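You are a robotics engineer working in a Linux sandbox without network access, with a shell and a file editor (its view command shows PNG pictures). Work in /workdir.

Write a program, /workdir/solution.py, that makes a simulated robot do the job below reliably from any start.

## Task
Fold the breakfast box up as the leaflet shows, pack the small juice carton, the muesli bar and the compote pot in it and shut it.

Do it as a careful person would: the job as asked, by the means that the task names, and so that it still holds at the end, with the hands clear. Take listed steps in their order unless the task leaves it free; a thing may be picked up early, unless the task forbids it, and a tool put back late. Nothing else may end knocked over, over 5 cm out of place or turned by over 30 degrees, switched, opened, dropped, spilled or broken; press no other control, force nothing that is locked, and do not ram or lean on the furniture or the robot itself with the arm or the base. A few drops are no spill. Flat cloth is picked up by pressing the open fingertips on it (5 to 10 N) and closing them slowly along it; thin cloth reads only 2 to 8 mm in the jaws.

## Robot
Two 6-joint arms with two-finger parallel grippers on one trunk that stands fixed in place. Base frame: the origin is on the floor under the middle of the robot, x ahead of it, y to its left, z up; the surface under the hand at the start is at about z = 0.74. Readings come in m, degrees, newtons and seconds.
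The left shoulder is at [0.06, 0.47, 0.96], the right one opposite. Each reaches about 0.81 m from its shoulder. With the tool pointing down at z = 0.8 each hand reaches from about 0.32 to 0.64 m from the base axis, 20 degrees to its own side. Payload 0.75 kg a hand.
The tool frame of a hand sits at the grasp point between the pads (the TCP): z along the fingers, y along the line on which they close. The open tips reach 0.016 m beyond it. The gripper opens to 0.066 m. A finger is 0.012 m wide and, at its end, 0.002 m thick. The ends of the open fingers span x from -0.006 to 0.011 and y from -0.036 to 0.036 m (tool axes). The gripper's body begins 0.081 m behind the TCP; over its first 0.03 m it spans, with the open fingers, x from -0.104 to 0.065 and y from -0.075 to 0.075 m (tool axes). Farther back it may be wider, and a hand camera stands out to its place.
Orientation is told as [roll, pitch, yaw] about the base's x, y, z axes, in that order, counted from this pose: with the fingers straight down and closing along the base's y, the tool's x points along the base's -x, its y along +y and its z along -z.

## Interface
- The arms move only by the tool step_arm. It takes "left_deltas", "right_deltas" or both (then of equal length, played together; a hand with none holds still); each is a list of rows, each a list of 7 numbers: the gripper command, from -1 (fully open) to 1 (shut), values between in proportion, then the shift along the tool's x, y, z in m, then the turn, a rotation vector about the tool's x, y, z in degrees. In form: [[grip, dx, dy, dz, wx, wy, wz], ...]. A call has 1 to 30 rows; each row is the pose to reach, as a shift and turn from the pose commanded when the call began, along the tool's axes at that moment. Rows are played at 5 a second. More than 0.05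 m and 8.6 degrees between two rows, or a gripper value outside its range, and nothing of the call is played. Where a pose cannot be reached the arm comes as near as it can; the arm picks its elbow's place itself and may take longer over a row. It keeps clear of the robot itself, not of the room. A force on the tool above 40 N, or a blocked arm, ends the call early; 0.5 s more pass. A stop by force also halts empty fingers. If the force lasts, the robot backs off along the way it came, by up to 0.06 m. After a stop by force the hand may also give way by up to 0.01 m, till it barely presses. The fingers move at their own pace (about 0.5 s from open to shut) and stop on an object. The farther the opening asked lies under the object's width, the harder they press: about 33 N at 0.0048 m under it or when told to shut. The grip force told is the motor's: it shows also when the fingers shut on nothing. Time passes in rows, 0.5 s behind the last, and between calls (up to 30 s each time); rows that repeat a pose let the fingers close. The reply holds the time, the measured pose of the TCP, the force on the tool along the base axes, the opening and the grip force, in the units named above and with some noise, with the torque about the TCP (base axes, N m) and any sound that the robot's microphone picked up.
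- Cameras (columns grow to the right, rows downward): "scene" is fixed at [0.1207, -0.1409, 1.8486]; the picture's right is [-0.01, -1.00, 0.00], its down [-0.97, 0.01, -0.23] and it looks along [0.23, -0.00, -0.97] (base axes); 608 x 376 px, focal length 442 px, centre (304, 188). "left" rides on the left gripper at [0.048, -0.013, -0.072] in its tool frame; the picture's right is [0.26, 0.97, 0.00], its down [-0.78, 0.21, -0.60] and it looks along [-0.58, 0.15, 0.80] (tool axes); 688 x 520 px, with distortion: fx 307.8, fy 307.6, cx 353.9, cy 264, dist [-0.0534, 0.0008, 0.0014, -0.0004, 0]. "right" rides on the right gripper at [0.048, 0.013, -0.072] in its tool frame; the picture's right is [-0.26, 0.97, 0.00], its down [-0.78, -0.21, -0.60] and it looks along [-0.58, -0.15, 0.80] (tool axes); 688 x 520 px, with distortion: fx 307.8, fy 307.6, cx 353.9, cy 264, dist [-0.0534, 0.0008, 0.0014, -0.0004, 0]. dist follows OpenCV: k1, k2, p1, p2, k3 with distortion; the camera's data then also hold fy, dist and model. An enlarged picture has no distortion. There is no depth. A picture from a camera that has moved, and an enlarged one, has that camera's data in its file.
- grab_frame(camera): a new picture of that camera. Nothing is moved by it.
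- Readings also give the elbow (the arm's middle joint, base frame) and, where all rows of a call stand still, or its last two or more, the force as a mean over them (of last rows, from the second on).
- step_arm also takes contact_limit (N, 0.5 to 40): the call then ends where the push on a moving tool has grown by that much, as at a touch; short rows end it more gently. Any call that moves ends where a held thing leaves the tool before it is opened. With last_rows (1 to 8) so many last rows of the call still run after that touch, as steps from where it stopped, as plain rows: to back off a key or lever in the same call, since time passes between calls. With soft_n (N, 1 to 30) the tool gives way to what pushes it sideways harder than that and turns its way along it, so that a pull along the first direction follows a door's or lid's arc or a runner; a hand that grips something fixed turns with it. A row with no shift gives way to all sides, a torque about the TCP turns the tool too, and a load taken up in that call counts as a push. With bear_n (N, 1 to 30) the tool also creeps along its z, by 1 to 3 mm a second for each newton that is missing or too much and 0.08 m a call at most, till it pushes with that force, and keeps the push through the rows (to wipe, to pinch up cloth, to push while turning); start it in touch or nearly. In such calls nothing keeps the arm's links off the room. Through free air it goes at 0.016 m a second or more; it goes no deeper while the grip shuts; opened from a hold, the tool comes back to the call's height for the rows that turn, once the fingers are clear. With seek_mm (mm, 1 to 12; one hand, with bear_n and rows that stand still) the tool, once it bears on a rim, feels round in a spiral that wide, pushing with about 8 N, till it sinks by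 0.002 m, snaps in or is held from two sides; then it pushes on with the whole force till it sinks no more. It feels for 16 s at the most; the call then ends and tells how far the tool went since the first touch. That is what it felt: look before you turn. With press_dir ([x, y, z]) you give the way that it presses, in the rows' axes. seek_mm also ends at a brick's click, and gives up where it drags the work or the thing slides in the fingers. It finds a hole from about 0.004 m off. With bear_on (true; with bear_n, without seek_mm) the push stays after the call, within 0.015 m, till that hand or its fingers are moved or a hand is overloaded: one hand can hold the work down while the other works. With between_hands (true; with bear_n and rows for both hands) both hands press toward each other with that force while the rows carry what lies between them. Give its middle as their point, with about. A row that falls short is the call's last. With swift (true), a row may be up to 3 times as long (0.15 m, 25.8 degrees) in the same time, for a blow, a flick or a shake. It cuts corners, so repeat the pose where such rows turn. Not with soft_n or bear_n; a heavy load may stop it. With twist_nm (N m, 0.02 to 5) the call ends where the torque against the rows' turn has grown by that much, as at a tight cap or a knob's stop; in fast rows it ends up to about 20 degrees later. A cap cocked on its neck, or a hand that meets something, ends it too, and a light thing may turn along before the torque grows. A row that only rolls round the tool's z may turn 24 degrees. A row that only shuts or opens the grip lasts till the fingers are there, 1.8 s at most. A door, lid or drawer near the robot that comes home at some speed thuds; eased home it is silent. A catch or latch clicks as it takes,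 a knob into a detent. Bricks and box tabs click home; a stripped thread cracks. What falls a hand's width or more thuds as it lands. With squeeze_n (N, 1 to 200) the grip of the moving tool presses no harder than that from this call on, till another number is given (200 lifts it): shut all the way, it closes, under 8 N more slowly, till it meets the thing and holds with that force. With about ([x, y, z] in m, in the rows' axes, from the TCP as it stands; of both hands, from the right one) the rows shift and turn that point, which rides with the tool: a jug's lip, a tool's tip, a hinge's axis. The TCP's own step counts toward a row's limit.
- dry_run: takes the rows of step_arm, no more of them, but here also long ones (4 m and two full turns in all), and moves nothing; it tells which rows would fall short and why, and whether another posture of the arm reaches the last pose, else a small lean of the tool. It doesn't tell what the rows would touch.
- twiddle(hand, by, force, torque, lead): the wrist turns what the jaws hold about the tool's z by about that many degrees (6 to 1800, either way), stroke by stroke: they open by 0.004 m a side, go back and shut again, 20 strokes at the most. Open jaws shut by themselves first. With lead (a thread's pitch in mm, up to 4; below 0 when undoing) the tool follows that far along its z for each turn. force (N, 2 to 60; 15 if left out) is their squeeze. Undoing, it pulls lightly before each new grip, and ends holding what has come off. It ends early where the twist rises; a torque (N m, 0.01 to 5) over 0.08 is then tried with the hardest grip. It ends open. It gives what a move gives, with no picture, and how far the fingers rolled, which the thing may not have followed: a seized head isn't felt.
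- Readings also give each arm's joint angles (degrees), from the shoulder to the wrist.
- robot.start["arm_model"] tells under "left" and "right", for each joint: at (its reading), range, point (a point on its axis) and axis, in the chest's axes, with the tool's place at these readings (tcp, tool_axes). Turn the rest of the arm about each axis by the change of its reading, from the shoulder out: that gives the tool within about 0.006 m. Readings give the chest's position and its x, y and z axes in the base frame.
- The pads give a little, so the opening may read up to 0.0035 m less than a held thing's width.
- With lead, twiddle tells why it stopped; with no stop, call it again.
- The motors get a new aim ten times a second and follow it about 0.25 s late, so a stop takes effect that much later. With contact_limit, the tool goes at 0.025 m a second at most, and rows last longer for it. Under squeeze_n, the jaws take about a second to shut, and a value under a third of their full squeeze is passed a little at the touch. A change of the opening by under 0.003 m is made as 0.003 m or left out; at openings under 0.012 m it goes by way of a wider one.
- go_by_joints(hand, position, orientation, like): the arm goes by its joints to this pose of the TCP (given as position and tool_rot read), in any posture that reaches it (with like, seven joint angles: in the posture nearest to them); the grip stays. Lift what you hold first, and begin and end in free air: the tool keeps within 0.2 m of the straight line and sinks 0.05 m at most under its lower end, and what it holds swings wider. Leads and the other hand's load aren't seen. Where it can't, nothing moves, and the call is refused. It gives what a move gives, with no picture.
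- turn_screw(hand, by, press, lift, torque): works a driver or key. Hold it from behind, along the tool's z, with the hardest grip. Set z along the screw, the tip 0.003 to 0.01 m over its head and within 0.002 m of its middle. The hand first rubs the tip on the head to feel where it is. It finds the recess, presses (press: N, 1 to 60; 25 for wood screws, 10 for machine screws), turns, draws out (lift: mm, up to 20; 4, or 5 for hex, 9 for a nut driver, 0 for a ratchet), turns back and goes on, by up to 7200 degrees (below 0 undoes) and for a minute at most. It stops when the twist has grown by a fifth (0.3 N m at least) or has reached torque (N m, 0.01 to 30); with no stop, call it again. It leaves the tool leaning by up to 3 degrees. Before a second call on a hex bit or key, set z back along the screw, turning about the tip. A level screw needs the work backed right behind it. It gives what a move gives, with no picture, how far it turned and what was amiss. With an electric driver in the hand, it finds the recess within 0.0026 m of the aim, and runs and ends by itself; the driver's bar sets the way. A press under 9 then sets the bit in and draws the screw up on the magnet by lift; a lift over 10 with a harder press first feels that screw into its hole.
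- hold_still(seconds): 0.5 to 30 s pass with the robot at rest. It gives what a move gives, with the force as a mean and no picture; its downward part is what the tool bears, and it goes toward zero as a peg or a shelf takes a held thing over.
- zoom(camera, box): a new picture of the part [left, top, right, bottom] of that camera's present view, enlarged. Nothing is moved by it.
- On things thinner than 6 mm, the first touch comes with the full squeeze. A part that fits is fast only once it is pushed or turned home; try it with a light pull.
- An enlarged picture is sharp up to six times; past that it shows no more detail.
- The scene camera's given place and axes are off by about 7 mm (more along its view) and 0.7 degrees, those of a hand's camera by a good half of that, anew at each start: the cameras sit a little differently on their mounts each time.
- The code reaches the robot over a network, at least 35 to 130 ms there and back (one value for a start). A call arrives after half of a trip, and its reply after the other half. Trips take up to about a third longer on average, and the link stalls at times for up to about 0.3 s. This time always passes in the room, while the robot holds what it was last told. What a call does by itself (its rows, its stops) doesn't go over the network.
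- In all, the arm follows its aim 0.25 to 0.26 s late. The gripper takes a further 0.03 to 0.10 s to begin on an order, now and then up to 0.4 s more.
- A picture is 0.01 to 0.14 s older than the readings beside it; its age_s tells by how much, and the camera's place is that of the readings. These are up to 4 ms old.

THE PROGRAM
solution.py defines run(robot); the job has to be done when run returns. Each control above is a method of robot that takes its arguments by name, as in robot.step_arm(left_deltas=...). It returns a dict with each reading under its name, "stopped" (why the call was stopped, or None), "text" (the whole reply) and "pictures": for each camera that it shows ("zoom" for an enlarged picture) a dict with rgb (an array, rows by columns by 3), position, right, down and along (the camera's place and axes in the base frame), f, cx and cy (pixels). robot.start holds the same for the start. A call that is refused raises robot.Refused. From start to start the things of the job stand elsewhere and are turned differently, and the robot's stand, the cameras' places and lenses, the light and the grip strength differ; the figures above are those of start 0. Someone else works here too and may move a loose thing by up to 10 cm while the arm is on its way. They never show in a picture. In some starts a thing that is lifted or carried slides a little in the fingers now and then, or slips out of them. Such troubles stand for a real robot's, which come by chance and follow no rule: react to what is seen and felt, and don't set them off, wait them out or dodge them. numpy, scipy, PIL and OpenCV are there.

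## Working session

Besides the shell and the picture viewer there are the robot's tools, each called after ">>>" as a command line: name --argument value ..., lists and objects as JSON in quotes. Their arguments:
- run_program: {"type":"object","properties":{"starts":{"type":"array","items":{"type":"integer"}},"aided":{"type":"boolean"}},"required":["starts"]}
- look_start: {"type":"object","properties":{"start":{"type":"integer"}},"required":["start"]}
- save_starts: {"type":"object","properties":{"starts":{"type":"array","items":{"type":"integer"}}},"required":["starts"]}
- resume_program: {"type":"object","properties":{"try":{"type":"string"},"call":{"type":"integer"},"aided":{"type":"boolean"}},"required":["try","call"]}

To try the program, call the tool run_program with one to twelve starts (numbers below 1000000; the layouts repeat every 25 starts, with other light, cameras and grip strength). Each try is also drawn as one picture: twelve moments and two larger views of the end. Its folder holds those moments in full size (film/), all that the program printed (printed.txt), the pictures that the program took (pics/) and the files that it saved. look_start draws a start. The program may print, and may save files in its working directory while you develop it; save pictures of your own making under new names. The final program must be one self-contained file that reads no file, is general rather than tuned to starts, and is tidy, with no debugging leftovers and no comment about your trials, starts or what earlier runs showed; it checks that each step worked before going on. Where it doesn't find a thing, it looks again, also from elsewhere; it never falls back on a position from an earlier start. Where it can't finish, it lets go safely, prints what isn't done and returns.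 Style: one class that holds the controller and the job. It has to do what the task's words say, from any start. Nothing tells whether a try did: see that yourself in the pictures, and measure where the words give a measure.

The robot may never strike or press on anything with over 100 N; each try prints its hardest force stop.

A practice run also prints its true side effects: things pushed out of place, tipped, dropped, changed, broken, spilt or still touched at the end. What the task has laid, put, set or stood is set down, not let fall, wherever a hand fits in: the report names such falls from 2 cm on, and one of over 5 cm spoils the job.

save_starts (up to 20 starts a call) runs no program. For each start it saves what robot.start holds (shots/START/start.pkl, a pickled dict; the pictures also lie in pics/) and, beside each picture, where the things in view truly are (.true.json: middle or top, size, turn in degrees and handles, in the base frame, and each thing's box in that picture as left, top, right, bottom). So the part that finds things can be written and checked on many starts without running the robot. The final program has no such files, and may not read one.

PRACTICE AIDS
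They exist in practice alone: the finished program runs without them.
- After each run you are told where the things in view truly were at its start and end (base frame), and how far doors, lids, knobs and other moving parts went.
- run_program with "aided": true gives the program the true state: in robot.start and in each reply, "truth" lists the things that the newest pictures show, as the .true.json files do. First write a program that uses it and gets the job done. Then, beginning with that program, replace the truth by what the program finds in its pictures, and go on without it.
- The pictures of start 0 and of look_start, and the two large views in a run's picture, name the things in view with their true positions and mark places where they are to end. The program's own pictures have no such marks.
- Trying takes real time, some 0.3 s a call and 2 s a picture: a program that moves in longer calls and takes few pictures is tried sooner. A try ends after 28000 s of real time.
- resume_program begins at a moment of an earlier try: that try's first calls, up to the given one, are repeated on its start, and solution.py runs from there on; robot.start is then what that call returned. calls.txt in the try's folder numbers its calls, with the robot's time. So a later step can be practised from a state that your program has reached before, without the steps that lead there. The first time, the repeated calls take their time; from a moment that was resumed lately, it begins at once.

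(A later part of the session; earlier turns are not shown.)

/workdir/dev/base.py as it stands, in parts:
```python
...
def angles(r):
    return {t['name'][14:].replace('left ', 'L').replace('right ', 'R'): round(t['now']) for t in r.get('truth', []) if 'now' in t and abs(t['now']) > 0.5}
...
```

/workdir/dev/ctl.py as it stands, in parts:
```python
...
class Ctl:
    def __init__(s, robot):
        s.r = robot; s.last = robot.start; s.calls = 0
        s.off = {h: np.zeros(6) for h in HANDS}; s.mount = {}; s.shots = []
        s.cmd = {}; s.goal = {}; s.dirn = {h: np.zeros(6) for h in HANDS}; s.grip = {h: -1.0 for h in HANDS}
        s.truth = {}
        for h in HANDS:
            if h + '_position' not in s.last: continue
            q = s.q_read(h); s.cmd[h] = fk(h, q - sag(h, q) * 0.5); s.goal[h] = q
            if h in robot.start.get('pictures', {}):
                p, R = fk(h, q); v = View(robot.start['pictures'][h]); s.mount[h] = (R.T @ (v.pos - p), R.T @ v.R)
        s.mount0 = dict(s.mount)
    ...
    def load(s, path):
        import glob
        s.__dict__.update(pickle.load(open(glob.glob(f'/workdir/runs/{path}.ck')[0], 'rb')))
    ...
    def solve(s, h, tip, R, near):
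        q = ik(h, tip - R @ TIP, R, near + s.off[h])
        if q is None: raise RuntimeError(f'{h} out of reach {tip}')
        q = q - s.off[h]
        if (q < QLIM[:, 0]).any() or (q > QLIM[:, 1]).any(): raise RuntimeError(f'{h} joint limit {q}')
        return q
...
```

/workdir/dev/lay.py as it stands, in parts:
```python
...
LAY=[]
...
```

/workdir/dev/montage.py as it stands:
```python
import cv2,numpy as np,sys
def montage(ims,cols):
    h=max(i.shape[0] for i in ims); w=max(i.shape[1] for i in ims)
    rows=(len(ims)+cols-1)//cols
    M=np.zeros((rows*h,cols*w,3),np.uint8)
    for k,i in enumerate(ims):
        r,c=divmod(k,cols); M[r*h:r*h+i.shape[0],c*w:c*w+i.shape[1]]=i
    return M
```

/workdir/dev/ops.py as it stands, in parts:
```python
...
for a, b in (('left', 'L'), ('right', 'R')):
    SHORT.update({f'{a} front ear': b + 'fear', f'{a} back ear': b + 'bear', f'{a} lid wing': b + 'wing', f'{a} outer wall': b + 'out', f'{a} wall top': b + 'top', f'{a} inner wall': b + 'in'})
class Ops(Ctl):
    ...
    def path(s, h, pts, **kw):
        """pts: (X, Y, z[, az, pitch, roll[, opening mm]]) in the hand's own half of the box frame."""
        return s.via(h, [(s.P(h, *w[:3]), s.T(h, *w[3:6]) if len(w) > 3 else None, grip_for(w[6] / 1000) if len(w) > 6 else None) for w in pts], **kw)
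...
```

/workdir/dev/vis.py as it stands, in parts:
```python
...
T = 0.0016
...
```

View /workdir/dev/a.png

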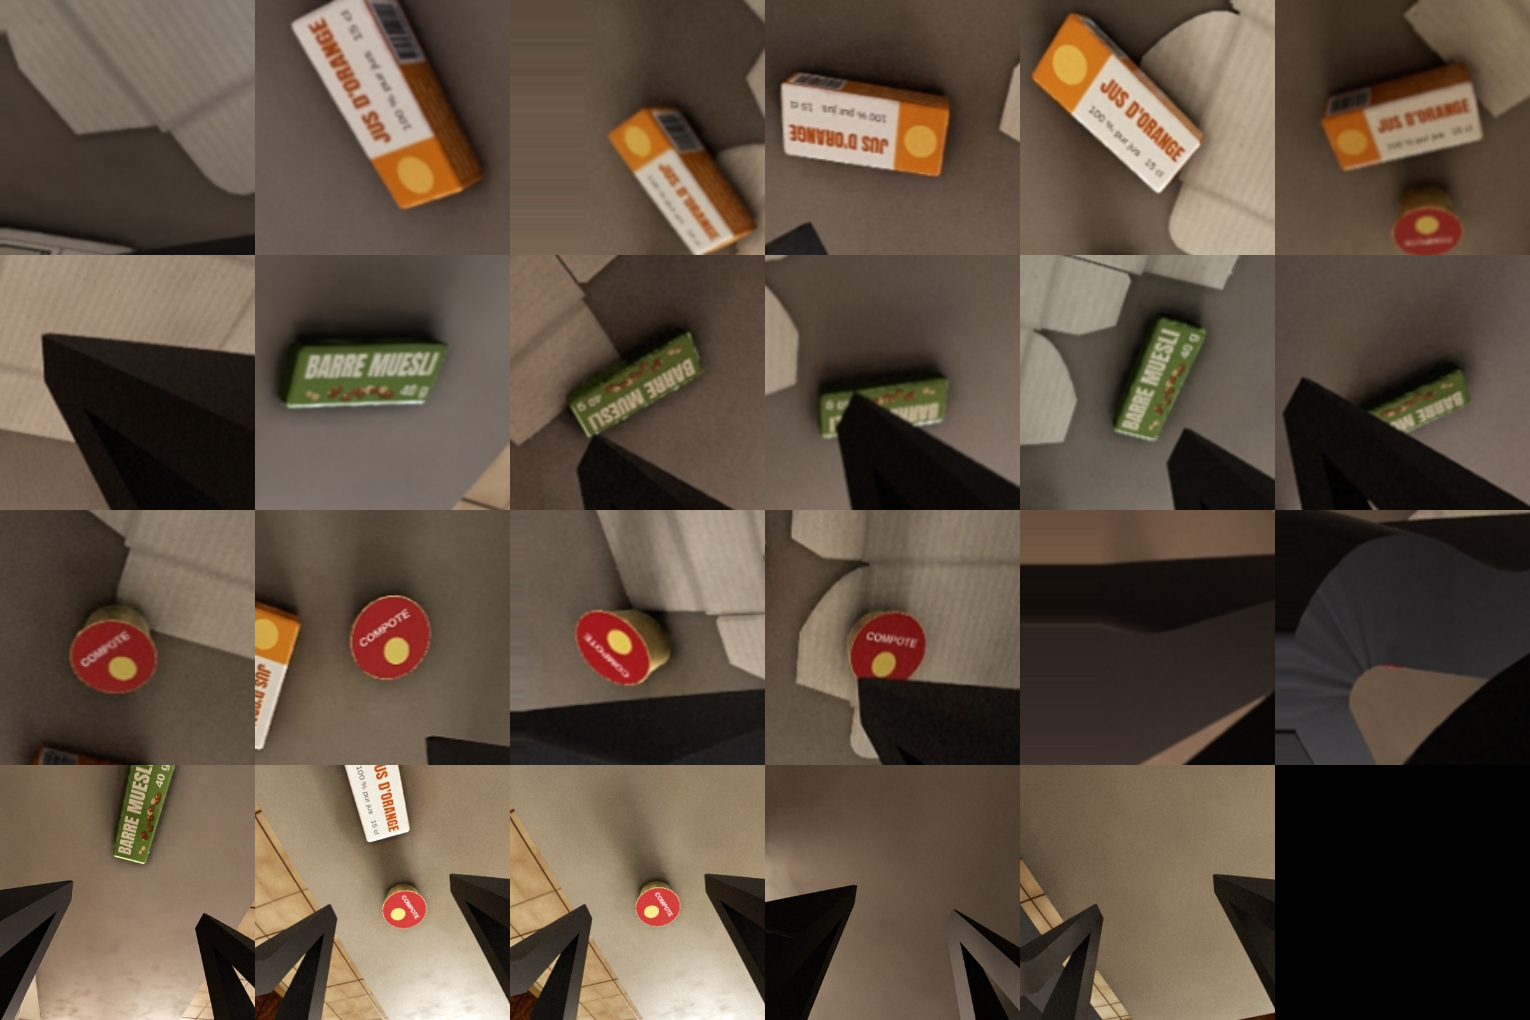

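```bash
mkdir -p /workdir/src && cd /workdir/src && cat > p1_geometry.py <<'E'
"""Folds the breakfast box, packs the juice, the bar and the pot in it, and shuts it.

The base frame is in metres. The box frame is in millimetres: its origin is the middle of the box's floor, X points
to the right, Y toward the lid. Where a hand is named, X points to that hand's side. Angles are in degrees.
"""
from itertools import product
from types import SimpleNamespace

import cv2
import numpy as np
from scipy.optimize import least_squares
from scipy.spatial.transform import Rotation

# ---------------------------------------------------------------------------------------------------- the robot

HANDS = ("left", "right")
SIDE = {"left": -1.0, "right": 1.0}
OTHER = {"left": "right", "right": "left"}
TABLE = 0.74
PLATE_FRONT, PLATE_TOP = 0.177, 0.845
UP = np.array([0.0, 0.0, 1.0])
DOWNWARD = np.diag([-1.0, 1.0, -1.0])
FLANGE = np.array([[0.0, 0.0, 1.0], [0.0, 1.0, 0.0], [-1.0, 0.0, 0.0]])
UPPER_ARM, FOREARM, WRIST, ELBOW_BEND = 0.3059, 0.300, 0.1998, 11.31
JOINT_RANGE = np.array([[-175, 175], [-104, 70], [14, 176], [-175, 175], [-105, 126], [-175, 175]])
JOINT_LAG = np.array([0.12, 0.73, 0.42, 0.19, 0.24, 0.16])  # how far friction keeps a joint behind its command
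JOINT_STIFFNESS = np.array([86.0, 190.0, 190.0, 30.0, 80.0, 8.0])  # N m per radian
TIP = np.array([0.003, 0.0, 0.016])  # between the fingertips, in the tool frame
OPEN = 66.0
# Parts of a hand in mm: x from, x to, y from, y to, behind the tips from, to. A finger's y counts from its pad.
HAND_BLOCKS = [(-20, 20, -75, 75, 92, 120), (25, 65, -26, 26, 88, 115), (-104, -55, -22, 22, 100, 145),
               (-60, -20, -15, 15, 115, 150), (-30, 30, -35, 35, 120, 240)]
# Sections through a finger in mm: behind the tip, x from, x to, thickness.
FINGER_SECTIONS = [(0, -3, 8.5, 1), (18, -12, 11.5, 9), (36, -20, 14.5, 17), (54, -29, 17.5, 24), (66, -36, 29, 25),
                   (92, -28, 24, 25)]


def turn(vector):
    return Rotation.from_rotvec(vector, degrees=True).as_matrix()


def turn_of(matrix):
    return Rotation.from_matrix(matrix).as_rotvec(degrees=True)


def about(axis, angle):
    """Rotation about x, y or z (0, 1, 2); an array of angles gives an array of matrices."""
    angle = np.radians(angle)
    i, j = (axis + 1) % 3, (axis + 2) % 3
    matrix = np.zeros(np.shape(angle) + (3, 3))
    matrix[..., axis, axis] = 1
    matrix[..., i, i] = matrix[..., j, j] = np.cos(angle)
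    matrix[..., j, i] = np.sin(angle)
    matrix[..., i, j] = -np.sin(angle)
    return matrix


def cos(angle):
    return np.cos(np.radians(angle))


def sin(angle):
    return np.sin(np.radians(angle))


def angle_of(x, y):
    return np.degrees(np.arctan2(y, x))


def wrap(angle):
    return (angle + 180) % 360 - 180


def unit(vector):
    return vector / (np.linalg.norm(vector, axis=-1, keepdims=True) + 1e-12)


def shoulder(hand):
    return np.array([0.06, -0.47 * SIDE[hand], 0.96])


def arm(hand, q):
    """TCP, tool axes, elbow and wrist at these joint angles."""
    waist = about(2, SIDE[hand] * q[0])
    elbow = shoulder(hand) + waist @ about(1, q[1] + ELBOW_BEND)[:, 2] * UPPER_ARM
    forearm = waist @ about(1, q[1] + q[2] - 90)
    wrist = elbow + forearm[:, 0] * FOREARM
    axes = forearm @ about(0, SIDE[hand] * q[3]) @ about(1, q[4]) @ about(0, SIDE[hand] * q[5]) @ FLANGE
    return wrist + axes[:, 2] * WRIST, axes, elbow, wrist


def tip_pose(hand, q):
    tcp, axes = arm(hand, q)[:2]
    return tcp + axes @ TIP, axes


def joints_for(hand, tcp, axes, near=None):
    """Joint angles for a pose of the TCP, with the wrist bent the usual way unless near is closer to the other."""
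    reach = tcp - axes[:, 2] * WRIST - shoulder(hand)
    span = np.linalg.norm(reach)
    if not 0.05 < span < UPPER_ARM + FOREARM - 1e-4:
        raise RuntimeError(f"a place is out of the {hand} hand's reach")
    heading, rise = angle_of(*reach[:2]), angle_of(np.hypot(*reach[:2]), reach[2])
    upper = 90 - rise - np.degrees(np.arccos((UPPER_ARM ** 2 + span ** 2 - FOREARM ** 2) / (2 * UPPER_ARM * span)))
    fore = np.degrees(np.arccos((FOREARM ** 2 + span ** 2 - UPPER_ARM ** 2) / (2 * FOREARM * span))) - rise
    rest = (about(2, heading) @ about(1, fore)).T @ axes @ FLANGE.T
    roll, spin = angle_of(-rest[2, 0], rest[1, 0]), angle_of(rest[0, 2], rest[0, 1])
    bend, side = np.degrees(np.arccos(np.clip(rest[0, 0], -1, 1))), SIDE[hand]
    both = [np.array([side * heading, upper - ELBOW_BEND, fore - upper + ELBOW_BEND + 90, side * wrap(roll + flip),
                      cos(flip) * bend, side * wrap(spin + flip)]) for flip in (0, 180)]
    return both[0] if near is None else min(both, key=lambda q: np.abs(q - near).sum())


def jacobian(hand, q):
    tcp, axes, elbow, wrist = arm(hand, q)
    waist = about(2, SIDE[hand] * q[0])
    forearm = waist @ about(1, q[1] + q[2] - 90) @ about(0, SIDE[hand] * q[3])
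    spins = np.array([SIDE[hand] * UP, waist[:, 1], waist[:, 1], SIDE[hand] * forearm[:, 0], forearm[:, 1],
                      SIDE[hand] * axes[:, 2]])
    levers = tcp + axes @ TIP - np.array([shoulder(hand), shoulder(hand), elbow, wrist, wrist, wrist])
    return np.c_[np.cross(spins, levers), spins].T


def sag(hand, q):
    """How far the arm's weight draws the joints from their commands."""
    _, axes, elbow, wrist = arm(hand, q)
    ahead = about(2, SIDE[hand] * q[0])[:, 0]
    masses = np.array([0.8, 0.35, 0.4, 0.8])
    places = np.array([(shoulder(hand) + 2 * elbow) / 3, (elbow + wrist) / 2, 0.2 * elbow + 0.8 * wrist,
                       wrist + axes @ [-0.017, 0, 0.088]])
    return np.array([0, 1.42 * masses @ (places - shoulder(hand)) @ ahead,
                     1.2 * masses[1:] @ (places[1:] - elbow) @ ahead, 0, 0, 0])


def hand_pieces(gap):
    """The eight corners of each convex piece of a hand, from the tip along the tool's axes; the fingers come first."""
    pieces = [[(x, side * (gap / 2 + y), -back) for back, x0, x1, thick in pair for x in (x0, x1) for y in (0, thick)]
              for pair in zip(FINGER_SECTIONS, FINGER_SECTIONS[1:]) for side in (1, -1)]
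    pieces += [list(product(block[:2], block[2:4], (-block[4], -block[5]))) for block in HAND_BLOCKS]
    return np.array(pieces) / 1000 - [TIP[0], 0, 0]


# ---------------------------------------------------------------------------------------------------- the things

CARD = 1.6
GOODS = {"bar": (100, 40, 18), "juice": (105, 47, 33), "pot": (58, 58, 35)}


def blank_panels():
    """Each panel of the blank: its parent, the axis and sense of its fold, where its crease lies, and its outline."""
    def rectangle(x0, x1, y0, y1):
        return [(x0, y0), (x1, y0), (x1, y1), (x0, y1)]

    ear = [(103.5, 61), (154.5, 61.3), (158.3, 65), (158.3, 99.5), (133, 113.5), (103.5, 115.5)]
    wing = [(98, 119.3), (106, 120.5), (114, 124.5), (122.5, 131), (131, 140.5), (139, 152.5), (147.5, 167.5),
            (147.5, 209.3), (98, 227)]
    tuck = [(93.6, 231.1), (93.6, 262), (91.9, 270.6), (87.2, 277.8), (80, 282.5), (71.6, 284.2)]
    panels = {"floor": (None, 0, 0, 0, rectangle(-105.7, 105.7, -58.5, 58.5)),
              "front": ("floor", 0, -1, -58.5, rectangle(-103.5, 103.5, -117.3, -58.5)),
              "back": ("floor", 0, 1, 58.5, rectangle(-103.5, 103.5, 58.5, 116.5)),
              "lid": ("back", 0, 1, 116.5, rectangle(-98, 98, 116.5, 231.1)),
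              "tuck": ("lid", 0, 1, 231.1, tuck + [(-x, y) for x, y in tuck[::-1]])}
    for hand, side in SIDE.items():
        for name, parent, outline in (("front ear", "front", [(x, -y) for x, y in ear]), ("back ear", "back", ear),
                                      ("wing", "lid", wing), ("outer", "floor", rectangle(105.7, 163.7, -59.7, 59.7)),
                                      ("ridge", f"{hand} outer", rectangle(163.7, 168.6, -56.8, 56.8)),
                                      ("inner", f"{hand} ridge",
                                       [(168.6, -56.6), (226, -54.2), (226, 54.2), (168.6, 56.6)])):
            panels[f"{hand} {name}"] = (parent, 1, -side, side * outline[0][0], [(side * x, y) for x, y in outline])
    return panels


PANELS = blank_panels()
NAMES = list(PANELS)
STATE = ["x", "y", "yaw"] + NAMES[1:]  # the box's place in mm, its heading and the angles of its creases
SLOTS = [[(side * x, end * y) for x, y in ((100, 18.8), (100, 43.3), (103.7, 43.3), (103.7, 18.8))]
         for side in (1, -1) for end in (1, -1)]


def panel_map():
    """The number of the panel at each half millimetre of the flat blank, or -1."""
    image = np.full((1200, 1200), -1, np.int16)
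    for outline, number in [(panel[4], k) for k, panel in enumerate(PANELS.values())] + [(slot, -1) for slot in SLOTS]:
        cv2.fillPoly(image, [np.round((np.array(outline) + 300) * 2).astype(np.int32)], number)
    return image


PANEL_MAP = panel_map()


def panel_at(points):
    index = np.clip(points[..., :2] * 2 + 600.5, 0, 1199).astype(np.int32)
    return PANEL_MAP[index[..., 1], index[..., 0]]


def blank_edges(step=5.0):
    """Points along the cut edges and creases: panel, place, direction (card to the left) and whether on a crease."""
    rows = []
    for outline, number in [(panel[4], k) for k, panel in enumerate(PANELS.values())] + [(slot, 0) for slot in SLOTS]:
        parent, axis, _, crease, _ = PANELS[NAMES[number]]
        corners = np.c_[outline, np.zeros(len(outline))]
        for a, b in zip(corners, np.roll(corners, -1, 0)):
            count = round(np.linalg.norm(b - a) / step)
            along = unit(b - a)
            if panel_at((a + b) / 2 + np.cross(UP, along)) != number:
                along = -along
            if parent or outline in SLOTS:
                folds = a[1 - axis] == b[1 - axis] == crease
                rows += [(number, a + (b - a) * (k + 0.5) / count, along, folds) for k in range(count)]
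    panel, place, along, folds = map(np.array, zip(*rows))
    outward = np.cross(along, UP)
    bare = (panel_at(place + outward) < 0) & (panel_at(place + 2.8 * outward) < 0)
    return SimpleNamespace(panel=panel, place=place, along=along, folds=folds, bare=bare)


EDGES = blank_edges()


def carried_by(*creases):
    """Which panels move with these creases."""
    moving = set(creases)
    for name, panel in PANELS.items():
        if panel[0] in moving:
            moving.add(name)
    return np.array([name in moving for name in NAMES])


def panel_frames(states):
    """Axes and origins (mm, base frame) that take points of the flat blank to their places: states by panels."""
    states = np.atleast_2d(states)
    axes, origins = [about(2, states[:, 2])], [np.c_[states[:, :2], np.full(len(states), TABLE * 1000 + CARD / 2)]]
    for k, (parent, axis, sense, crease, _) in enumerate(list(PANELS.values())[1:]):
        above = NAMES.index(parent)
        axes.append(axes[above] @ about(axis, sense * states[:, 3 + k]))
        origins.append(origins[above] + (axes[above] - axes[-1])[..., 1 - axis] * crease)
    return np.stack(axes, 1), np.stack(origins, 1)


def placed(frames, panel, points):
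    """Points of the flat blank in the base frame (m): states by points."""
    return (np.einsum("spij,pj->spi", frames[0][:, panel], points) + frames[1][:, panel]) / 1000


E
cat > p2_vision.py <<'E'
# ---------------------------------------------------------------------------------------------------- pictures

DIRECTIONS = 12


def make_view(picture):
    left, _, right = np.linalg.svd(np.array([picture["right"], picture["down"], picture["along"]], float).T)
    rgb = np.asarray(picture["rgb"], np.float32)
    return SimpleNamespace(rgb=rgb, gray=np.log(cv2.GaussianBlur(rgb.mean(2), (0, 0), 0.8) + 8),
                           place=np.array(picture["position"], float), axes=left @ right, dist=picture.get("dist"),
                           focal=np.array([picture["f"], picture.get("fy", picture["f"])]),
                           centre=np.array([picture["cx"], picture["cy"]]) - 0.5,
                           free=np.ones(rgb.shape[:2], np.uint8), maps={})


def lens(view, points):
    """Pixels of points given in the camera's frame; what lies behind the camera falls outside the picture."""
    depth = np.maximum(points[..., 2], 1e-3)
    x, y = points[..., 0] / depth, points[..., 1] / depth
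    if view.dist is not None:
        k1, k2, p1, p2, k3 = view.dist
        x, y = np.clip(x, -2, 2), np.clip(y, -2, 2)
        r = np.minimum(x * x + y * y, 4)
        k = 1 + r * (k1 + r * (k2 + r * k3))
        x, y = x * k + 2 * p1 * x * y + p2 * (r + 2 * x * x), y * k + p1 * (r + 2 * y * y) + 2 * p2 * x * y
    return np.stack([x, y], -1) * view.focal + view.centre


def pixels(view, points):
    return lens(view, (points - view.place) @ view.axes)


def sample(image, at, border=cv2.BORDER_REPLICATE):
    at = np.clip(at, -9999, 9999).astype(np.float32)
    return cv2.remap(image, at[..., 0], at[..., 1], cv2.INTER_LINEAR, borderMode=border)


def is_free(view, at):
    return sample(view.free, at, cv2.BORDER_CONSTANT) > 0


def hide(view, pieces, margin):
    """Marks what these convex bodies cover, and the picture's rim, as not to be used."""
    covered = np.zeros_like(view.free)
    covered[[0, -1]] = covered[:, [0, -1]] = 1
    share = np.linspace(0, 0.5, 4)[:, None, None, None]
    for corners in pieces:
        points = ((corners[:, None] * share + corners * (1 - share)).reshape(-1, 3) - view.place) @ view.axes
        points = points[points[:, 2] > 0.012]
        if len(points) > 2:
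            hull = cv2.convexHull(np.clip(lens(view, points), -9999, 9999).astype(np.int32))
            cv2.fillConvexPoly(covered, hull, 1)
            cv2.polylines(covered, [hull], True, 1, 2 * margin)
    view.free[cv2.dilate(covered, np.ones((5, 5), np.uint8)) > 0] = 0


def edge_maps(view, reach):
    """For each direction, how much more than around it a pixel has an edge within reach (pixels)."""
    if 0 not in view.maps:
        gx, gy = (cv2.Sobel(view.gray, cv2.CV_32F, 1 - k, k) / 8 for k in (0, 1))
        thin = cv2.Canny((gx * 4000).astype(np.int16), (gy * 4000).astype(np.int16), 28, 56, L2gradient=True) > 0
        power = gx * gx + gy * gy
        strength, heading = thin * view.free * power / (power + 0.025 ** 2), angle_of(gy, -gx)
        view.maps[0] = [strength * np.clip(1.8 - np.abs((heading - k * 180 / DIRECTIONS + 90) % 180 - 90) / 12, 0, 1)
                        for k in range(DIRECTIONS)]
    if reach not in view.maps:
        near = [cv2.blur(cv2.dilate(edges, np.ones((reach | 1, reach | 1), np.uint8)), (reach | 1, reach | 1))
                for edges in view.maps[0]]
        view.maps[reach] = np.array([(a - 0.8 * cv2.blur(a, (4 * reach + 17,) * 2)) * view.free for a in near])
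    return view.maps[reach]


def unhidden(view, frames, points):
    """Whether no panel of the box lies between the camera and these points: states by points."""
    seen = np.ones(points.shape[:2], bool)
    for k in range(len(NAMES)):
        axes, origin = frames[0][:, k], frames[1][:, k, None]
        eye, end = (view.place * 1000 - origin) @ axes, (points * 1000 - origin) @ axes
        behind = end[..., 2] * np.sign(eye[..., 2]) < -1.2
        share = end[..., 2:] / np.where(behind[..., None], end[..., 2:] - eye[..., 2:], 1)
        seen &= ~(behind & (panel_at(end + share * (eye - end)) == k))
    return seen


def edge_pixels(view, frames, chosen):
    """Where the chosen edge points are, where they show, and their directions in the picture."""
    points = placed(frames, EDGES.panel[chosen], EDGES.place[chosen])
    at = pixels(view, points)
    return points, at, pixels(view, placed(frames, EDGES.panel[chosen], (EDGES.place + EDGES.along)[chosen])) - at


def edge_weights(view, states, frames, chosen, points, along):
    """How much each edge point counts: not if hidden, little on a flat crease or where it is seen end on."""
    fold = np.abs(states[:, 2 + EDGES.panel[chosen]])
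    length = np.linalg.norm(along, axis=-1) * np.linalg.norm(points - view.place, axis=-1) * 1000 / view.focal[0]
    return (unhidden(view, frames, points) * np.minimum(length, 1)
            * np.where(EDGES.folds[chosen], np.clip(fold / 80, 0.2, 0.7), 1))


def edge_score(views, states, chosen, slack, rigid=False):
    """How well the chosen edges lie on edges of the pictures, within slack (mm), for each of the states."""
    total = np.zeros(len(states))
    frames = panel_frames(states)
    for view in views:
        points, at, along = edge_pixels(view, frames, chosen)
        some = slice(len(states) // 2, len(states) // 2 + 1) if rigid else slice(None)
        weight = edge_weights(view, states[some], [f[some] for f in frames], chosen, points[some], along[some])
        scale = view.focal[0] / np.linalg.norm(frames[1][len(states) // 2, 0] - view.place * 1000)
        maps = edge_maps(view, min((3, 5, 9, 15, 25), key=lambda reach: abs(reach - 2 * slack * scale)))
        direction = np.round(angle_of(along[..., 0], along[..., 1]) * DIRECTIONS / 180).astype(int) % DIRECTIONS
        column, row = (np.clip(at[..., k] + 0.5, 0, maps.shape[2 - k] - 1).astype(int) for k in (0, 1))
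        total += (maps[direction, row, column] * weight).sum(1)
    return total


def nearest_edges(view, at, normal, reach, signed=False):
    """Offsets (pixels) along the normals to the edges next to these pixels, and whether there is one."""
    steps = np.arange(-reach - 1, reach + 1.01, 0.5)
    line = at[:, None] + steps[:, None] * normal[:, None]
    beside = (normal[:, ::-1] * [-1.3, 1.3])[:, None]
    slope = -2 * np.gradient(sum(sample(view.gray, line + k * beside) for k in (-1, 0, 1)) / 3, axis=1)
    slope = (slope if signed else np.abs(slope)) * is_free(view, line)
    before, here, after = slope[:, :-2], slope[:, 1:-1], slope[:, 2:]
    merit = np.minimum(here, 0.05 + 0.15 * here) * np.exp(-0.5 * (steps[1:-1] / reach) ** 2)
    merit[(here < before) | (here < after)] = 0
    best = np.arange(len(at)), merit.argmax(1)
    curve = np.minimum(before[best] - 2 * here[best] + after[best], -1e-9)
    return steps[best[1] + 1] + 0.25 * np.clip((before[best] - after[best]) / curve, -1, 1), merit[best] > 0.012


def robust_step(slopes, offsets, reach, prior, pull, noise):
    """The change that explains most offsets, held by a prior that pulls toward pull; also its information matrix."""
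    change = np.zeros(len(pull))
    for spread in np.geomspace(reach, max(reach / 8, noise), 6):
        weight = (2 * spread * (1 + ((offsets - slopes @ change) / spread) ** 2)) ** -2
        information = slopes.T @ (slopes * weight[:, None])
        change = np.linalg.solve(information + np.diag(prior), slopes.T @ (weight * offsets) + prior * pull)
    return change, information


def refine_box(views, state, expected, leeway, reaches=(5, 3, 3)):
    """Fits the whole state to the edges. Gives it, how unsure each value is, and the share of edges that were found."""
    every = np.arange(len(EDGES.panel))
    for reach in reaches:
        states = np.vstack([state, state + 0.01 * np.eye(len(state))])
        frames = panel_frames(states)
        slopes, offsets, shown = [np.zeros((0, len(state)))], [np.zeros(0)], 20
        for view in views:
            points, at, along = edge_pixels(view, frames, every)
            weight = edge_weights(view, states[:1], [f[:1] for f in frames], every, points[:1], along[:1])
            use = ((weight > 0.35) & is_free(view, at[:1]))[0]
            if use.any():
                normal = unit(along[0, use, ::-1] * [1, -1])
                offset, found = nearest_edges(view, at[0, use], normal, reach)
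                slopes.append((((at[1:, use] - at[0, use]) * normal).sum(2).T / 0.01)[found])
                offsets.append(offset[found])
                shown += use.sum()
        slopes, offsets = np.vstack(slopes), np.concatenate(offsets)
        change, information = robust_step(slopes, offsets, reach, leeway ** -2.0, expected - state, 1.5)
        state = state + change
    unsure = np.sqrt(np.diag(np.linalg.inv(information + np.diag(leeway ** -2.0))))
    return state, unsure, (np.abs(offsets - slopes @ change) < 2).sum() / shown


def search_place(views, state, panels, shift, swing):
    """The best place and heading of these panels within shift (mm) and swing of the state's."""
    chosen = np.flatnonzero(panels[EDGES.panel])
    step, seeds = min(max(shift / 6, 3.0), 14.0), [state]
    while True:
        moves = np.arange(-np.ceil(shift / step), np.ceil(shift / step) + 1) * step
        turns = np.arange(-np.ceil(swing / step * 3), np.ceil(swing / step * 3) + 1) * step / 3
        grid = np.zeros((len(moves) ** 2, len(state)))
        grid[:, :2] = list(product(moves, moves))
        groups = [seed + grid + np.eye(len(state))[2] * angle for seed in seeds for angle in turns]
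        if len(grid) < 200:
            groups = [np.vstack(groups[k:k + len(turns)]) for k in range(0, len(groups), len(turns))]
        some = chosen[::4 if step > 6 else 2]
        scores = np.concatenate([edge_score(views, group, some, 0.8 * step, True) for group in groups])
        states, seeds = np.vstack(groups), []
        if step <= 3:
            return states[scores.argmax()]
        for _ in range(10 if step > 8 else 3):
            seeds.append(states[scores.argmax()])
            scores[(np.abs(states - seeds[-1])[:, :3] * [1, 1, 3]).max(1) < 1.5 * step] = -np.inf
        shift, swing, step = step, step / 3, step / 2


def search_crease(views, state, name, low, high, panels):
    """The state with the best angle for this crease, judged by these panels."""
    states = np.tile(state, (int((high - low) / 2) + 2, 1))
    states[:, STATE.index(name)] = np.linspace(low, high, len(states))
    return states[edge_score(views, states, np.flatnonzero(panels[EDGES.panel]), 2).argmax()]


def sight_blank(view, axes, origin, reaches):
    """Fits the flat blank's axes and origin in the camera's frame, starting from these."""
    flat, along = (EDGES.place[EDGES.bare] + CARD * UP) / 1000, EDGES.along[EDGES.bare]
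    first_axes, first_origin = axes, origin
    for reach in reaches:
        points = flat @ axes.T + origin
        at = lens(view, points)
        normal = unit((lens(view, points + 1e-4 * along @ axes.T) - at)[:, ::-1] * [-1, 1])
        shown = is_free(view, at[None])[0]
        offset, found = nearest_edges(view, at, normal, reach, signed=True)
        points, at, normal, offset = (a[shown & found] for a in (points, at, normal, offset))
        if len(at) < 12:
            return None
        middle = points.mean(0)
        moves = list(np.eye(3)) + [np.cross(axis, points - middle) for axis in np.eye(3)]
        slopes = np.array([((lens(view, points + 1e-5 * move) - at) * normal).sum(1) / 1e-5 for move in moves]).T
        back = first_axes @ axes.T
        pull = np.r_[back @ (middle - origin) + first_origin - middle, np.radians(turn_of(back))]
        change, information = robust_step(slopes, offset, reach, np.repeat([0.03, 0.1], 3) ** -2, pull, 0.5)
        rotation = turn(np.degrees(change[3:]))
        axes, origin = rotation @ axes, rotation @ (origin - middle) + middle + change[:3]
    hits = (np.abs(offset - slopes @ change) < 1.2).sum()
    return SimpleNamespace(axes=axes, origin=origin, middle=middle, information=information, hits=hits,
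                           share=hits / shown.sum())


def plane_pixels(view, xs, ys, height):
    return pixels(view, np.stack(np.meshgrid(xs, ys, [height]), -1)[:, :, 0])


def tint(view, name):
    """How much each pixel has the colour of this article: green, orange or red."""
    usable = view.rgb[view.free > 0]
    pale = usable[(np.ptp(usable, axis=1) < 0.42 * usable.max(1)) & (usable.sum(1) >= np.median(usable.sum(1)))]
    white = np.median(pale, 0) + 1 if len(pale) else np.ones(3)
    red, green, blue = np.moveaxis(cv2.GaussianBlur(view.rgb, (0, 0), 0.6) * (white.mean() / white), -1, 0)
    if name == "bar":
        return np.clip((green - np.maximum(red, blue)) / (green + 12) / 0.08 - 0.5, 0, 1).astype(np.float32)
    hue = (green - blue) / np.maximum(red - blue, 1)
    fits = np.interp(hue, *(([0.1, 0.22], [1, 0]) if name == "pot" else ([0.1, 0.22, 0.6, 0.72], [0, 1, 1, 0])))
    return (fits * np.clip((red - blue) / (red + 12) / 0.15 - 2, 0, 1)).astype(np.float32)


def article_pattern(name, yaw, foot, cell):
    """Where an article's colour is due (above 0) and where not (below), in the plane of its top."""
    length, width, _ = GOODS[name]
    half = int((np.hypot(length, width) / 2 + 12) / cell)
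    x, y = np.meshgrid(*[np.arange(-half, half + 1) * cell] * 2)

    def outside(share):
        dx, dy = x - share * foot[0], y - share * foot[1]
        u, v = dx * cos(yaw) + dy * sin(yaw), dy * cos(yaw) - dx * sin(yaw)
        edge = np.hypot(u, v) - 28 if name == "pot" else np.maximum(np.abs(u) - length / 2, np.abs(v) - width / 2)
        return u, v, edge

    u, v, top = outside(0)
    body = top if name == "pot" else np.min([outside(share)[2] for share in (0, 0.5, 1)], 0)
    due = 1.0
    if name == "juice":
        due = np.where(u < -19.5, 1.0, np.where((u > -16) & (u < 49) & (v > 2) & (v < 17), 0.3, -0.7))
    return (due * np.clip(-top / cell + 0.5, 0, 1) - np.clip(body / cell + 0.5, 0, 1) * (body < 9)).astype(np.float32)


def find_article(view, name, low, high, cell):
    """The best match for an article with its middle between these corners, on a grid of this many mm."""
    height = GOODS[name][2]
    xs, ys = (np.arange(a - 0.07, b + 0.07, cell / 1000) for a, b in zip(low, high))
    at = plane_pixels(view, xs, ys, TABLE + height / 1000)
    free = is_free(view, at).astype(np.float32)
    colour = sample(tint(view, name), at) * free
    if name != "juice":
        disc = cv2.getStructuringElement(cv2.MORPH_ELLIPSE, (int(22 / cell) | 1,) * 2)
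        colour = cv2.morphologyEx(colour, cv2.MORPH_CLOSE, disc)

    def match(yaw, middle):
        foot = (view.place[:2] - middle) * height / (view.place[2] - TABLE)
        pattern = article_pattern(name, yaw, foot, cell)
        due = np.maximum(pattern, 0)
        _, score, _, (column, row) = cv2.minMaxLoc(cv2.filter2D(colour, -1, pattern, borderType=cv2.BORDER_CONSTANT))
        shown = (cv2.getRectSubPix(free, due.shape, (column, row)) * due).sum() / due.sum()
        return SimpleNamespace(name=name, place=np.array([xs[column], ys[row]]), yaw=yaw, score=score / due.sum(),
                               shown=shown)

    best = match(0, np.add(low, high) / 2)
    if name != "pot":
        for turns in (np.arange(0, 360, 12), np.arange(-9, 10, 3), (-1.5, 0, 1.5)):
            best = max([match(best.yaw + angle, best.place) for angle in turns], key=lambda found: found.score)
    return best


def find_leaflet(views):
    """How far ahead the foot of the leaflet stands in front of the robot's middle, or None."""
    xs, ys = np.arange(0.45, 0.82, 0.002), np.arange(-0.3, 0.5, 0.004)
    best = np.zeros(len(xs))
    for slant in np.arange(-0.24, 0.25, 0.008):
        ground = np.stack(np.meshgrid(xs, ys, [TABLE]), -1)[:, :, 0]
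        ground[..., 0] += slant * ground[..., 1]
        rises, shown = 0, 0
        for view in views:
            at = pixels(view, ground)
            gray, free = sample(view.gray, at), is_free(view, at)
            free &= np.roll(free, 2, 1) & np.roll(free, -2, 1)
            rises = rises + np.clip((np.roll(gray, -2, 1) - np.roll(gray, 2, 1)) / 0.12, -0.3, 1) * free
            shown = shown + free
        rises, shown = (cv2.blur(a.astype(np.float32), (1, 95)) for a in (rises, shown))
        best = np.maximum(best, (rises / np.maximum(shown, 0.5))[47:-47].max(0))
    best[:10] = best[-3:] = 0
    return xs[np.argmax(best > 0.85 * best.max())] if best.max() > 0.6 else None


E
cd /workdir && cat > dev/mk.sh <<'E'
cat /workdir/src/p*.py > /workdir/dev/final.py
E
sh dev/mk.sh && cat > dev/v1.py <<'E'
import sys,pickle,time; sys.path.insert(0,'/workdir/dev')
from lay import LAY
from final import *
N={'bar':'muesli bar','juice':'small juice carton','pot':'compote pot'}
for k in range(25):
    d=pickle.load(open(f'/workdir/shots/{k}/start.pkl','rb')); v=make_view(d['pictures']['scene']); t=time.time()
    P=[np.array(list(product((-0.2,0.172),(-0.6,0.6),(0.795,0.835))))]
    for h in HANDS:
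        q=np.array(d[h+'_joint angles'])[[0,1,3,4,5,6]]; p,R,e,w=arm(h,q); P+=list(hand_pieces(66)@R.T+p+R@TIP)
        c=np.array(list(product((-.04,.04),repeat=3))); P+=[np.r_[a+c,b+c] for a,b in ((shoulder(h),e),(e,w))]
    hide(v,P,4); s=np.zeros(19); s[:3]=330,-30,-90
    s=search_place([v],s,np.ones(17,bool),200,60); lee=np.r_[30,30,10,np.full(16,0.01)]; s,u,sh=refine_box([v],s,s,lee); b=LAY[k]['breakfast box']
    print(k,(s[:3]-np.r_[np.array(b['centre'][:2])*1000,b['yaw']]).round(),round(sh,2),f'{time.time()-t:.1f}s',end=' '); t=time.time()
    for n in GOODS:
        f=find_article(v,n,(0.2,-0.7),(0.82,0.6),3); T=LAY[k][N[n]]; print(n,((f.place-T['centre'][:2])*1000).round(),round(wrap(f.yaw-T['yaw'])) if n!='pot' else '',f'{f.score:.2f}',end=' ')
    print(np.round(find_leaflet([v]) or 0,3),f'{time.time()-t:.1f}s')
E
python dev/v1.py
```

```text
0 [-7. 10.  1.] 0.96 1.6s bar [ 533. -256.] 164 0.00 juice [-40.  74.] -98 0.49 pot [-4. 15.]  0.73 0.556 0.8s
1 [-3. -6.  0.] 0.93 1.4s bar [-2. -7.] 2 0.73 juice [ 46. -49.] 117 0.57 pot [-8. -1.]  0.53 0.806 0.8s
2 [1. 9. 0.] 0.95 1.3s bar [-5. 11.] -179 0.91 juice [-344. -321.] 20 0.36 pot [ 334. -531.]  0.49 0.64 0.8s
3 [-2.  3.  0.] 0.94 1.6s bar [-8. 12.] -2 0.63 juice [-84.  55.] 50 0.69 pot [-4.  2.]  0.72 0.688 0.9s
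4 [ 15. -11.  -0.] 0.96 1.5s bar [12. -8.] 1 0.94 juice [ 388. -277.] -102 0.54 pot [ 22. -20.]  0.71 0.726 0.8s
5 [-3.  1. -0.] 0.95 1.5s bar [-2.  0.] -180 0.96 juice [ 277. -233.] 121 0.35 pot [  65. -311.]  0.50 0.588 0.9s
6 [-19. -19.  -0.] 0.95 1.8s bar [-28. -33.] -180 0.71 juice [ 53. -34.] 178 0.41 pot [-16. -24.]  0.32 0.618 0.9s
7 [ 7. 22. -0.] 0.92 1.4s bar [  258. -1037.] 172 0.00 juice [-25.  20.] -88 0.63 pot [12. 22.]  0.60 0.65 0.8s
8 [-13.   6.   1.] 0.89 1.4s bar [-51. -40.] -178 0.14 juice [  7. -63.] -178 0.54 pot [ 12. -22.]  0.09 0.522 0.8s
9 [-15. -12.   0.] 0.95 1.4s bar [-12. -12.] 0 0.94 juice [-69. -61.] -178 0.48 pot [-14. -10.]  0.56 0.666 0.9s
10 [-0. 11.  0.] 0.96 1.4s bar [0. 1.] 180 0.68 juice [-4. 11.] -1 0.57 pot [ 1. 12.]  0.79 0.658 0.8s
11 [-12.  -2.  -0.] 0.96 1.7s bar [-12.  -2.] -179 0.96 juice [ 460. -386.] 19 0.43 pot [-17.   4.]  0.62 0.648 0.9s
12 [27. 11. -1.] 0.9 1.9s bar [ -304. -1042.] 108 0.00 juice [ 95. -13.] -180 0.48 pot [25. -6.]  0.54 0.602 1.0s
13 [ 2. -6. -0.] 0.96 2.0s bar [ 0. -2.] -1 0.94 juice [10. 11.] 92 0.57 pot [ 179. -243.]  0.31 0.592 1.0s
14 [16. 17. -1.] 0.92 1.4s bar [ -329. -1039.] -88 0.00 juice [ 46. -54.] -172 0.50 pot [13. 19.]  0.72 0.544 0.9s
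15 [1. 4. 1.] 0.93 1.4s bar [-8.  8.] 1 0.84 juice [76. 10.] 178 0.62 pot [ 7. 13.]  0.59 0.63 1.0s
16 [-14.   2.  -0.] 0.95 1.6s bar [-11.   1.] 0 0.90 juice [22. 32.] -80 0.73 pot [-16.  -1.]  0.52 0.598 1.0s
17 [-13. -10.  -0.] 0.9 1.5s bar [-25. -33.] 170 0.53 juice [ 60. -21.] -174 0.62 pot [-16.  -9.]  0.66 0.614 0.9s
18 [ 1. 22.  1.] 0.75 1.7s bar [17. 13.] 5 0.67 juice [-23.  84.] -178 0.58 pot [13. 25.]  0.80 0.672 1.0s
19 [-1. 13.  0.] 0.93 1.5s bar [-6.  9.] 0 0.89 juice [ 219. -403.] -146 0.06 pot [22. -7.]  0.07 0.734 0.9s
20 [ 7. 12.  0.] 0.83 1.5s bar [-46. -16.] 127 0.00 juice [-146.  885.] 178 0.00 pot [-471. -428.]  0.00 0.68 0.9s
21 [ 13. -21.  -1.] 0.94 1.5s bar [ 13. -13.] -2 0.78 juice [-212. -345.] 40 0.53 pot [ 394. -430.]  0.37 0.674 0.9s
22 [12. 10.  0.] 0.95 1.5s bar [ 6. 14.] -180 0.94 juice [ 407. -462.] -58 0.52 pot [ 306. -418.]  0.24 0.654 1.0s
23 [-4. 10. -1.] 0.91 1.7s bar [-6. -2.] -17 0.76 juice [-82.  12.] -177 0.58 pot [-4.  1.]  0.83 0.596 0.9s
24 [12. -7.  1.] 0.95 1.6s bar [ 6. -3.] -180 0.95 juice [ 166. -207.] -178 0.34 pot [15. -1.]  0.72 0.624 0.9s
```

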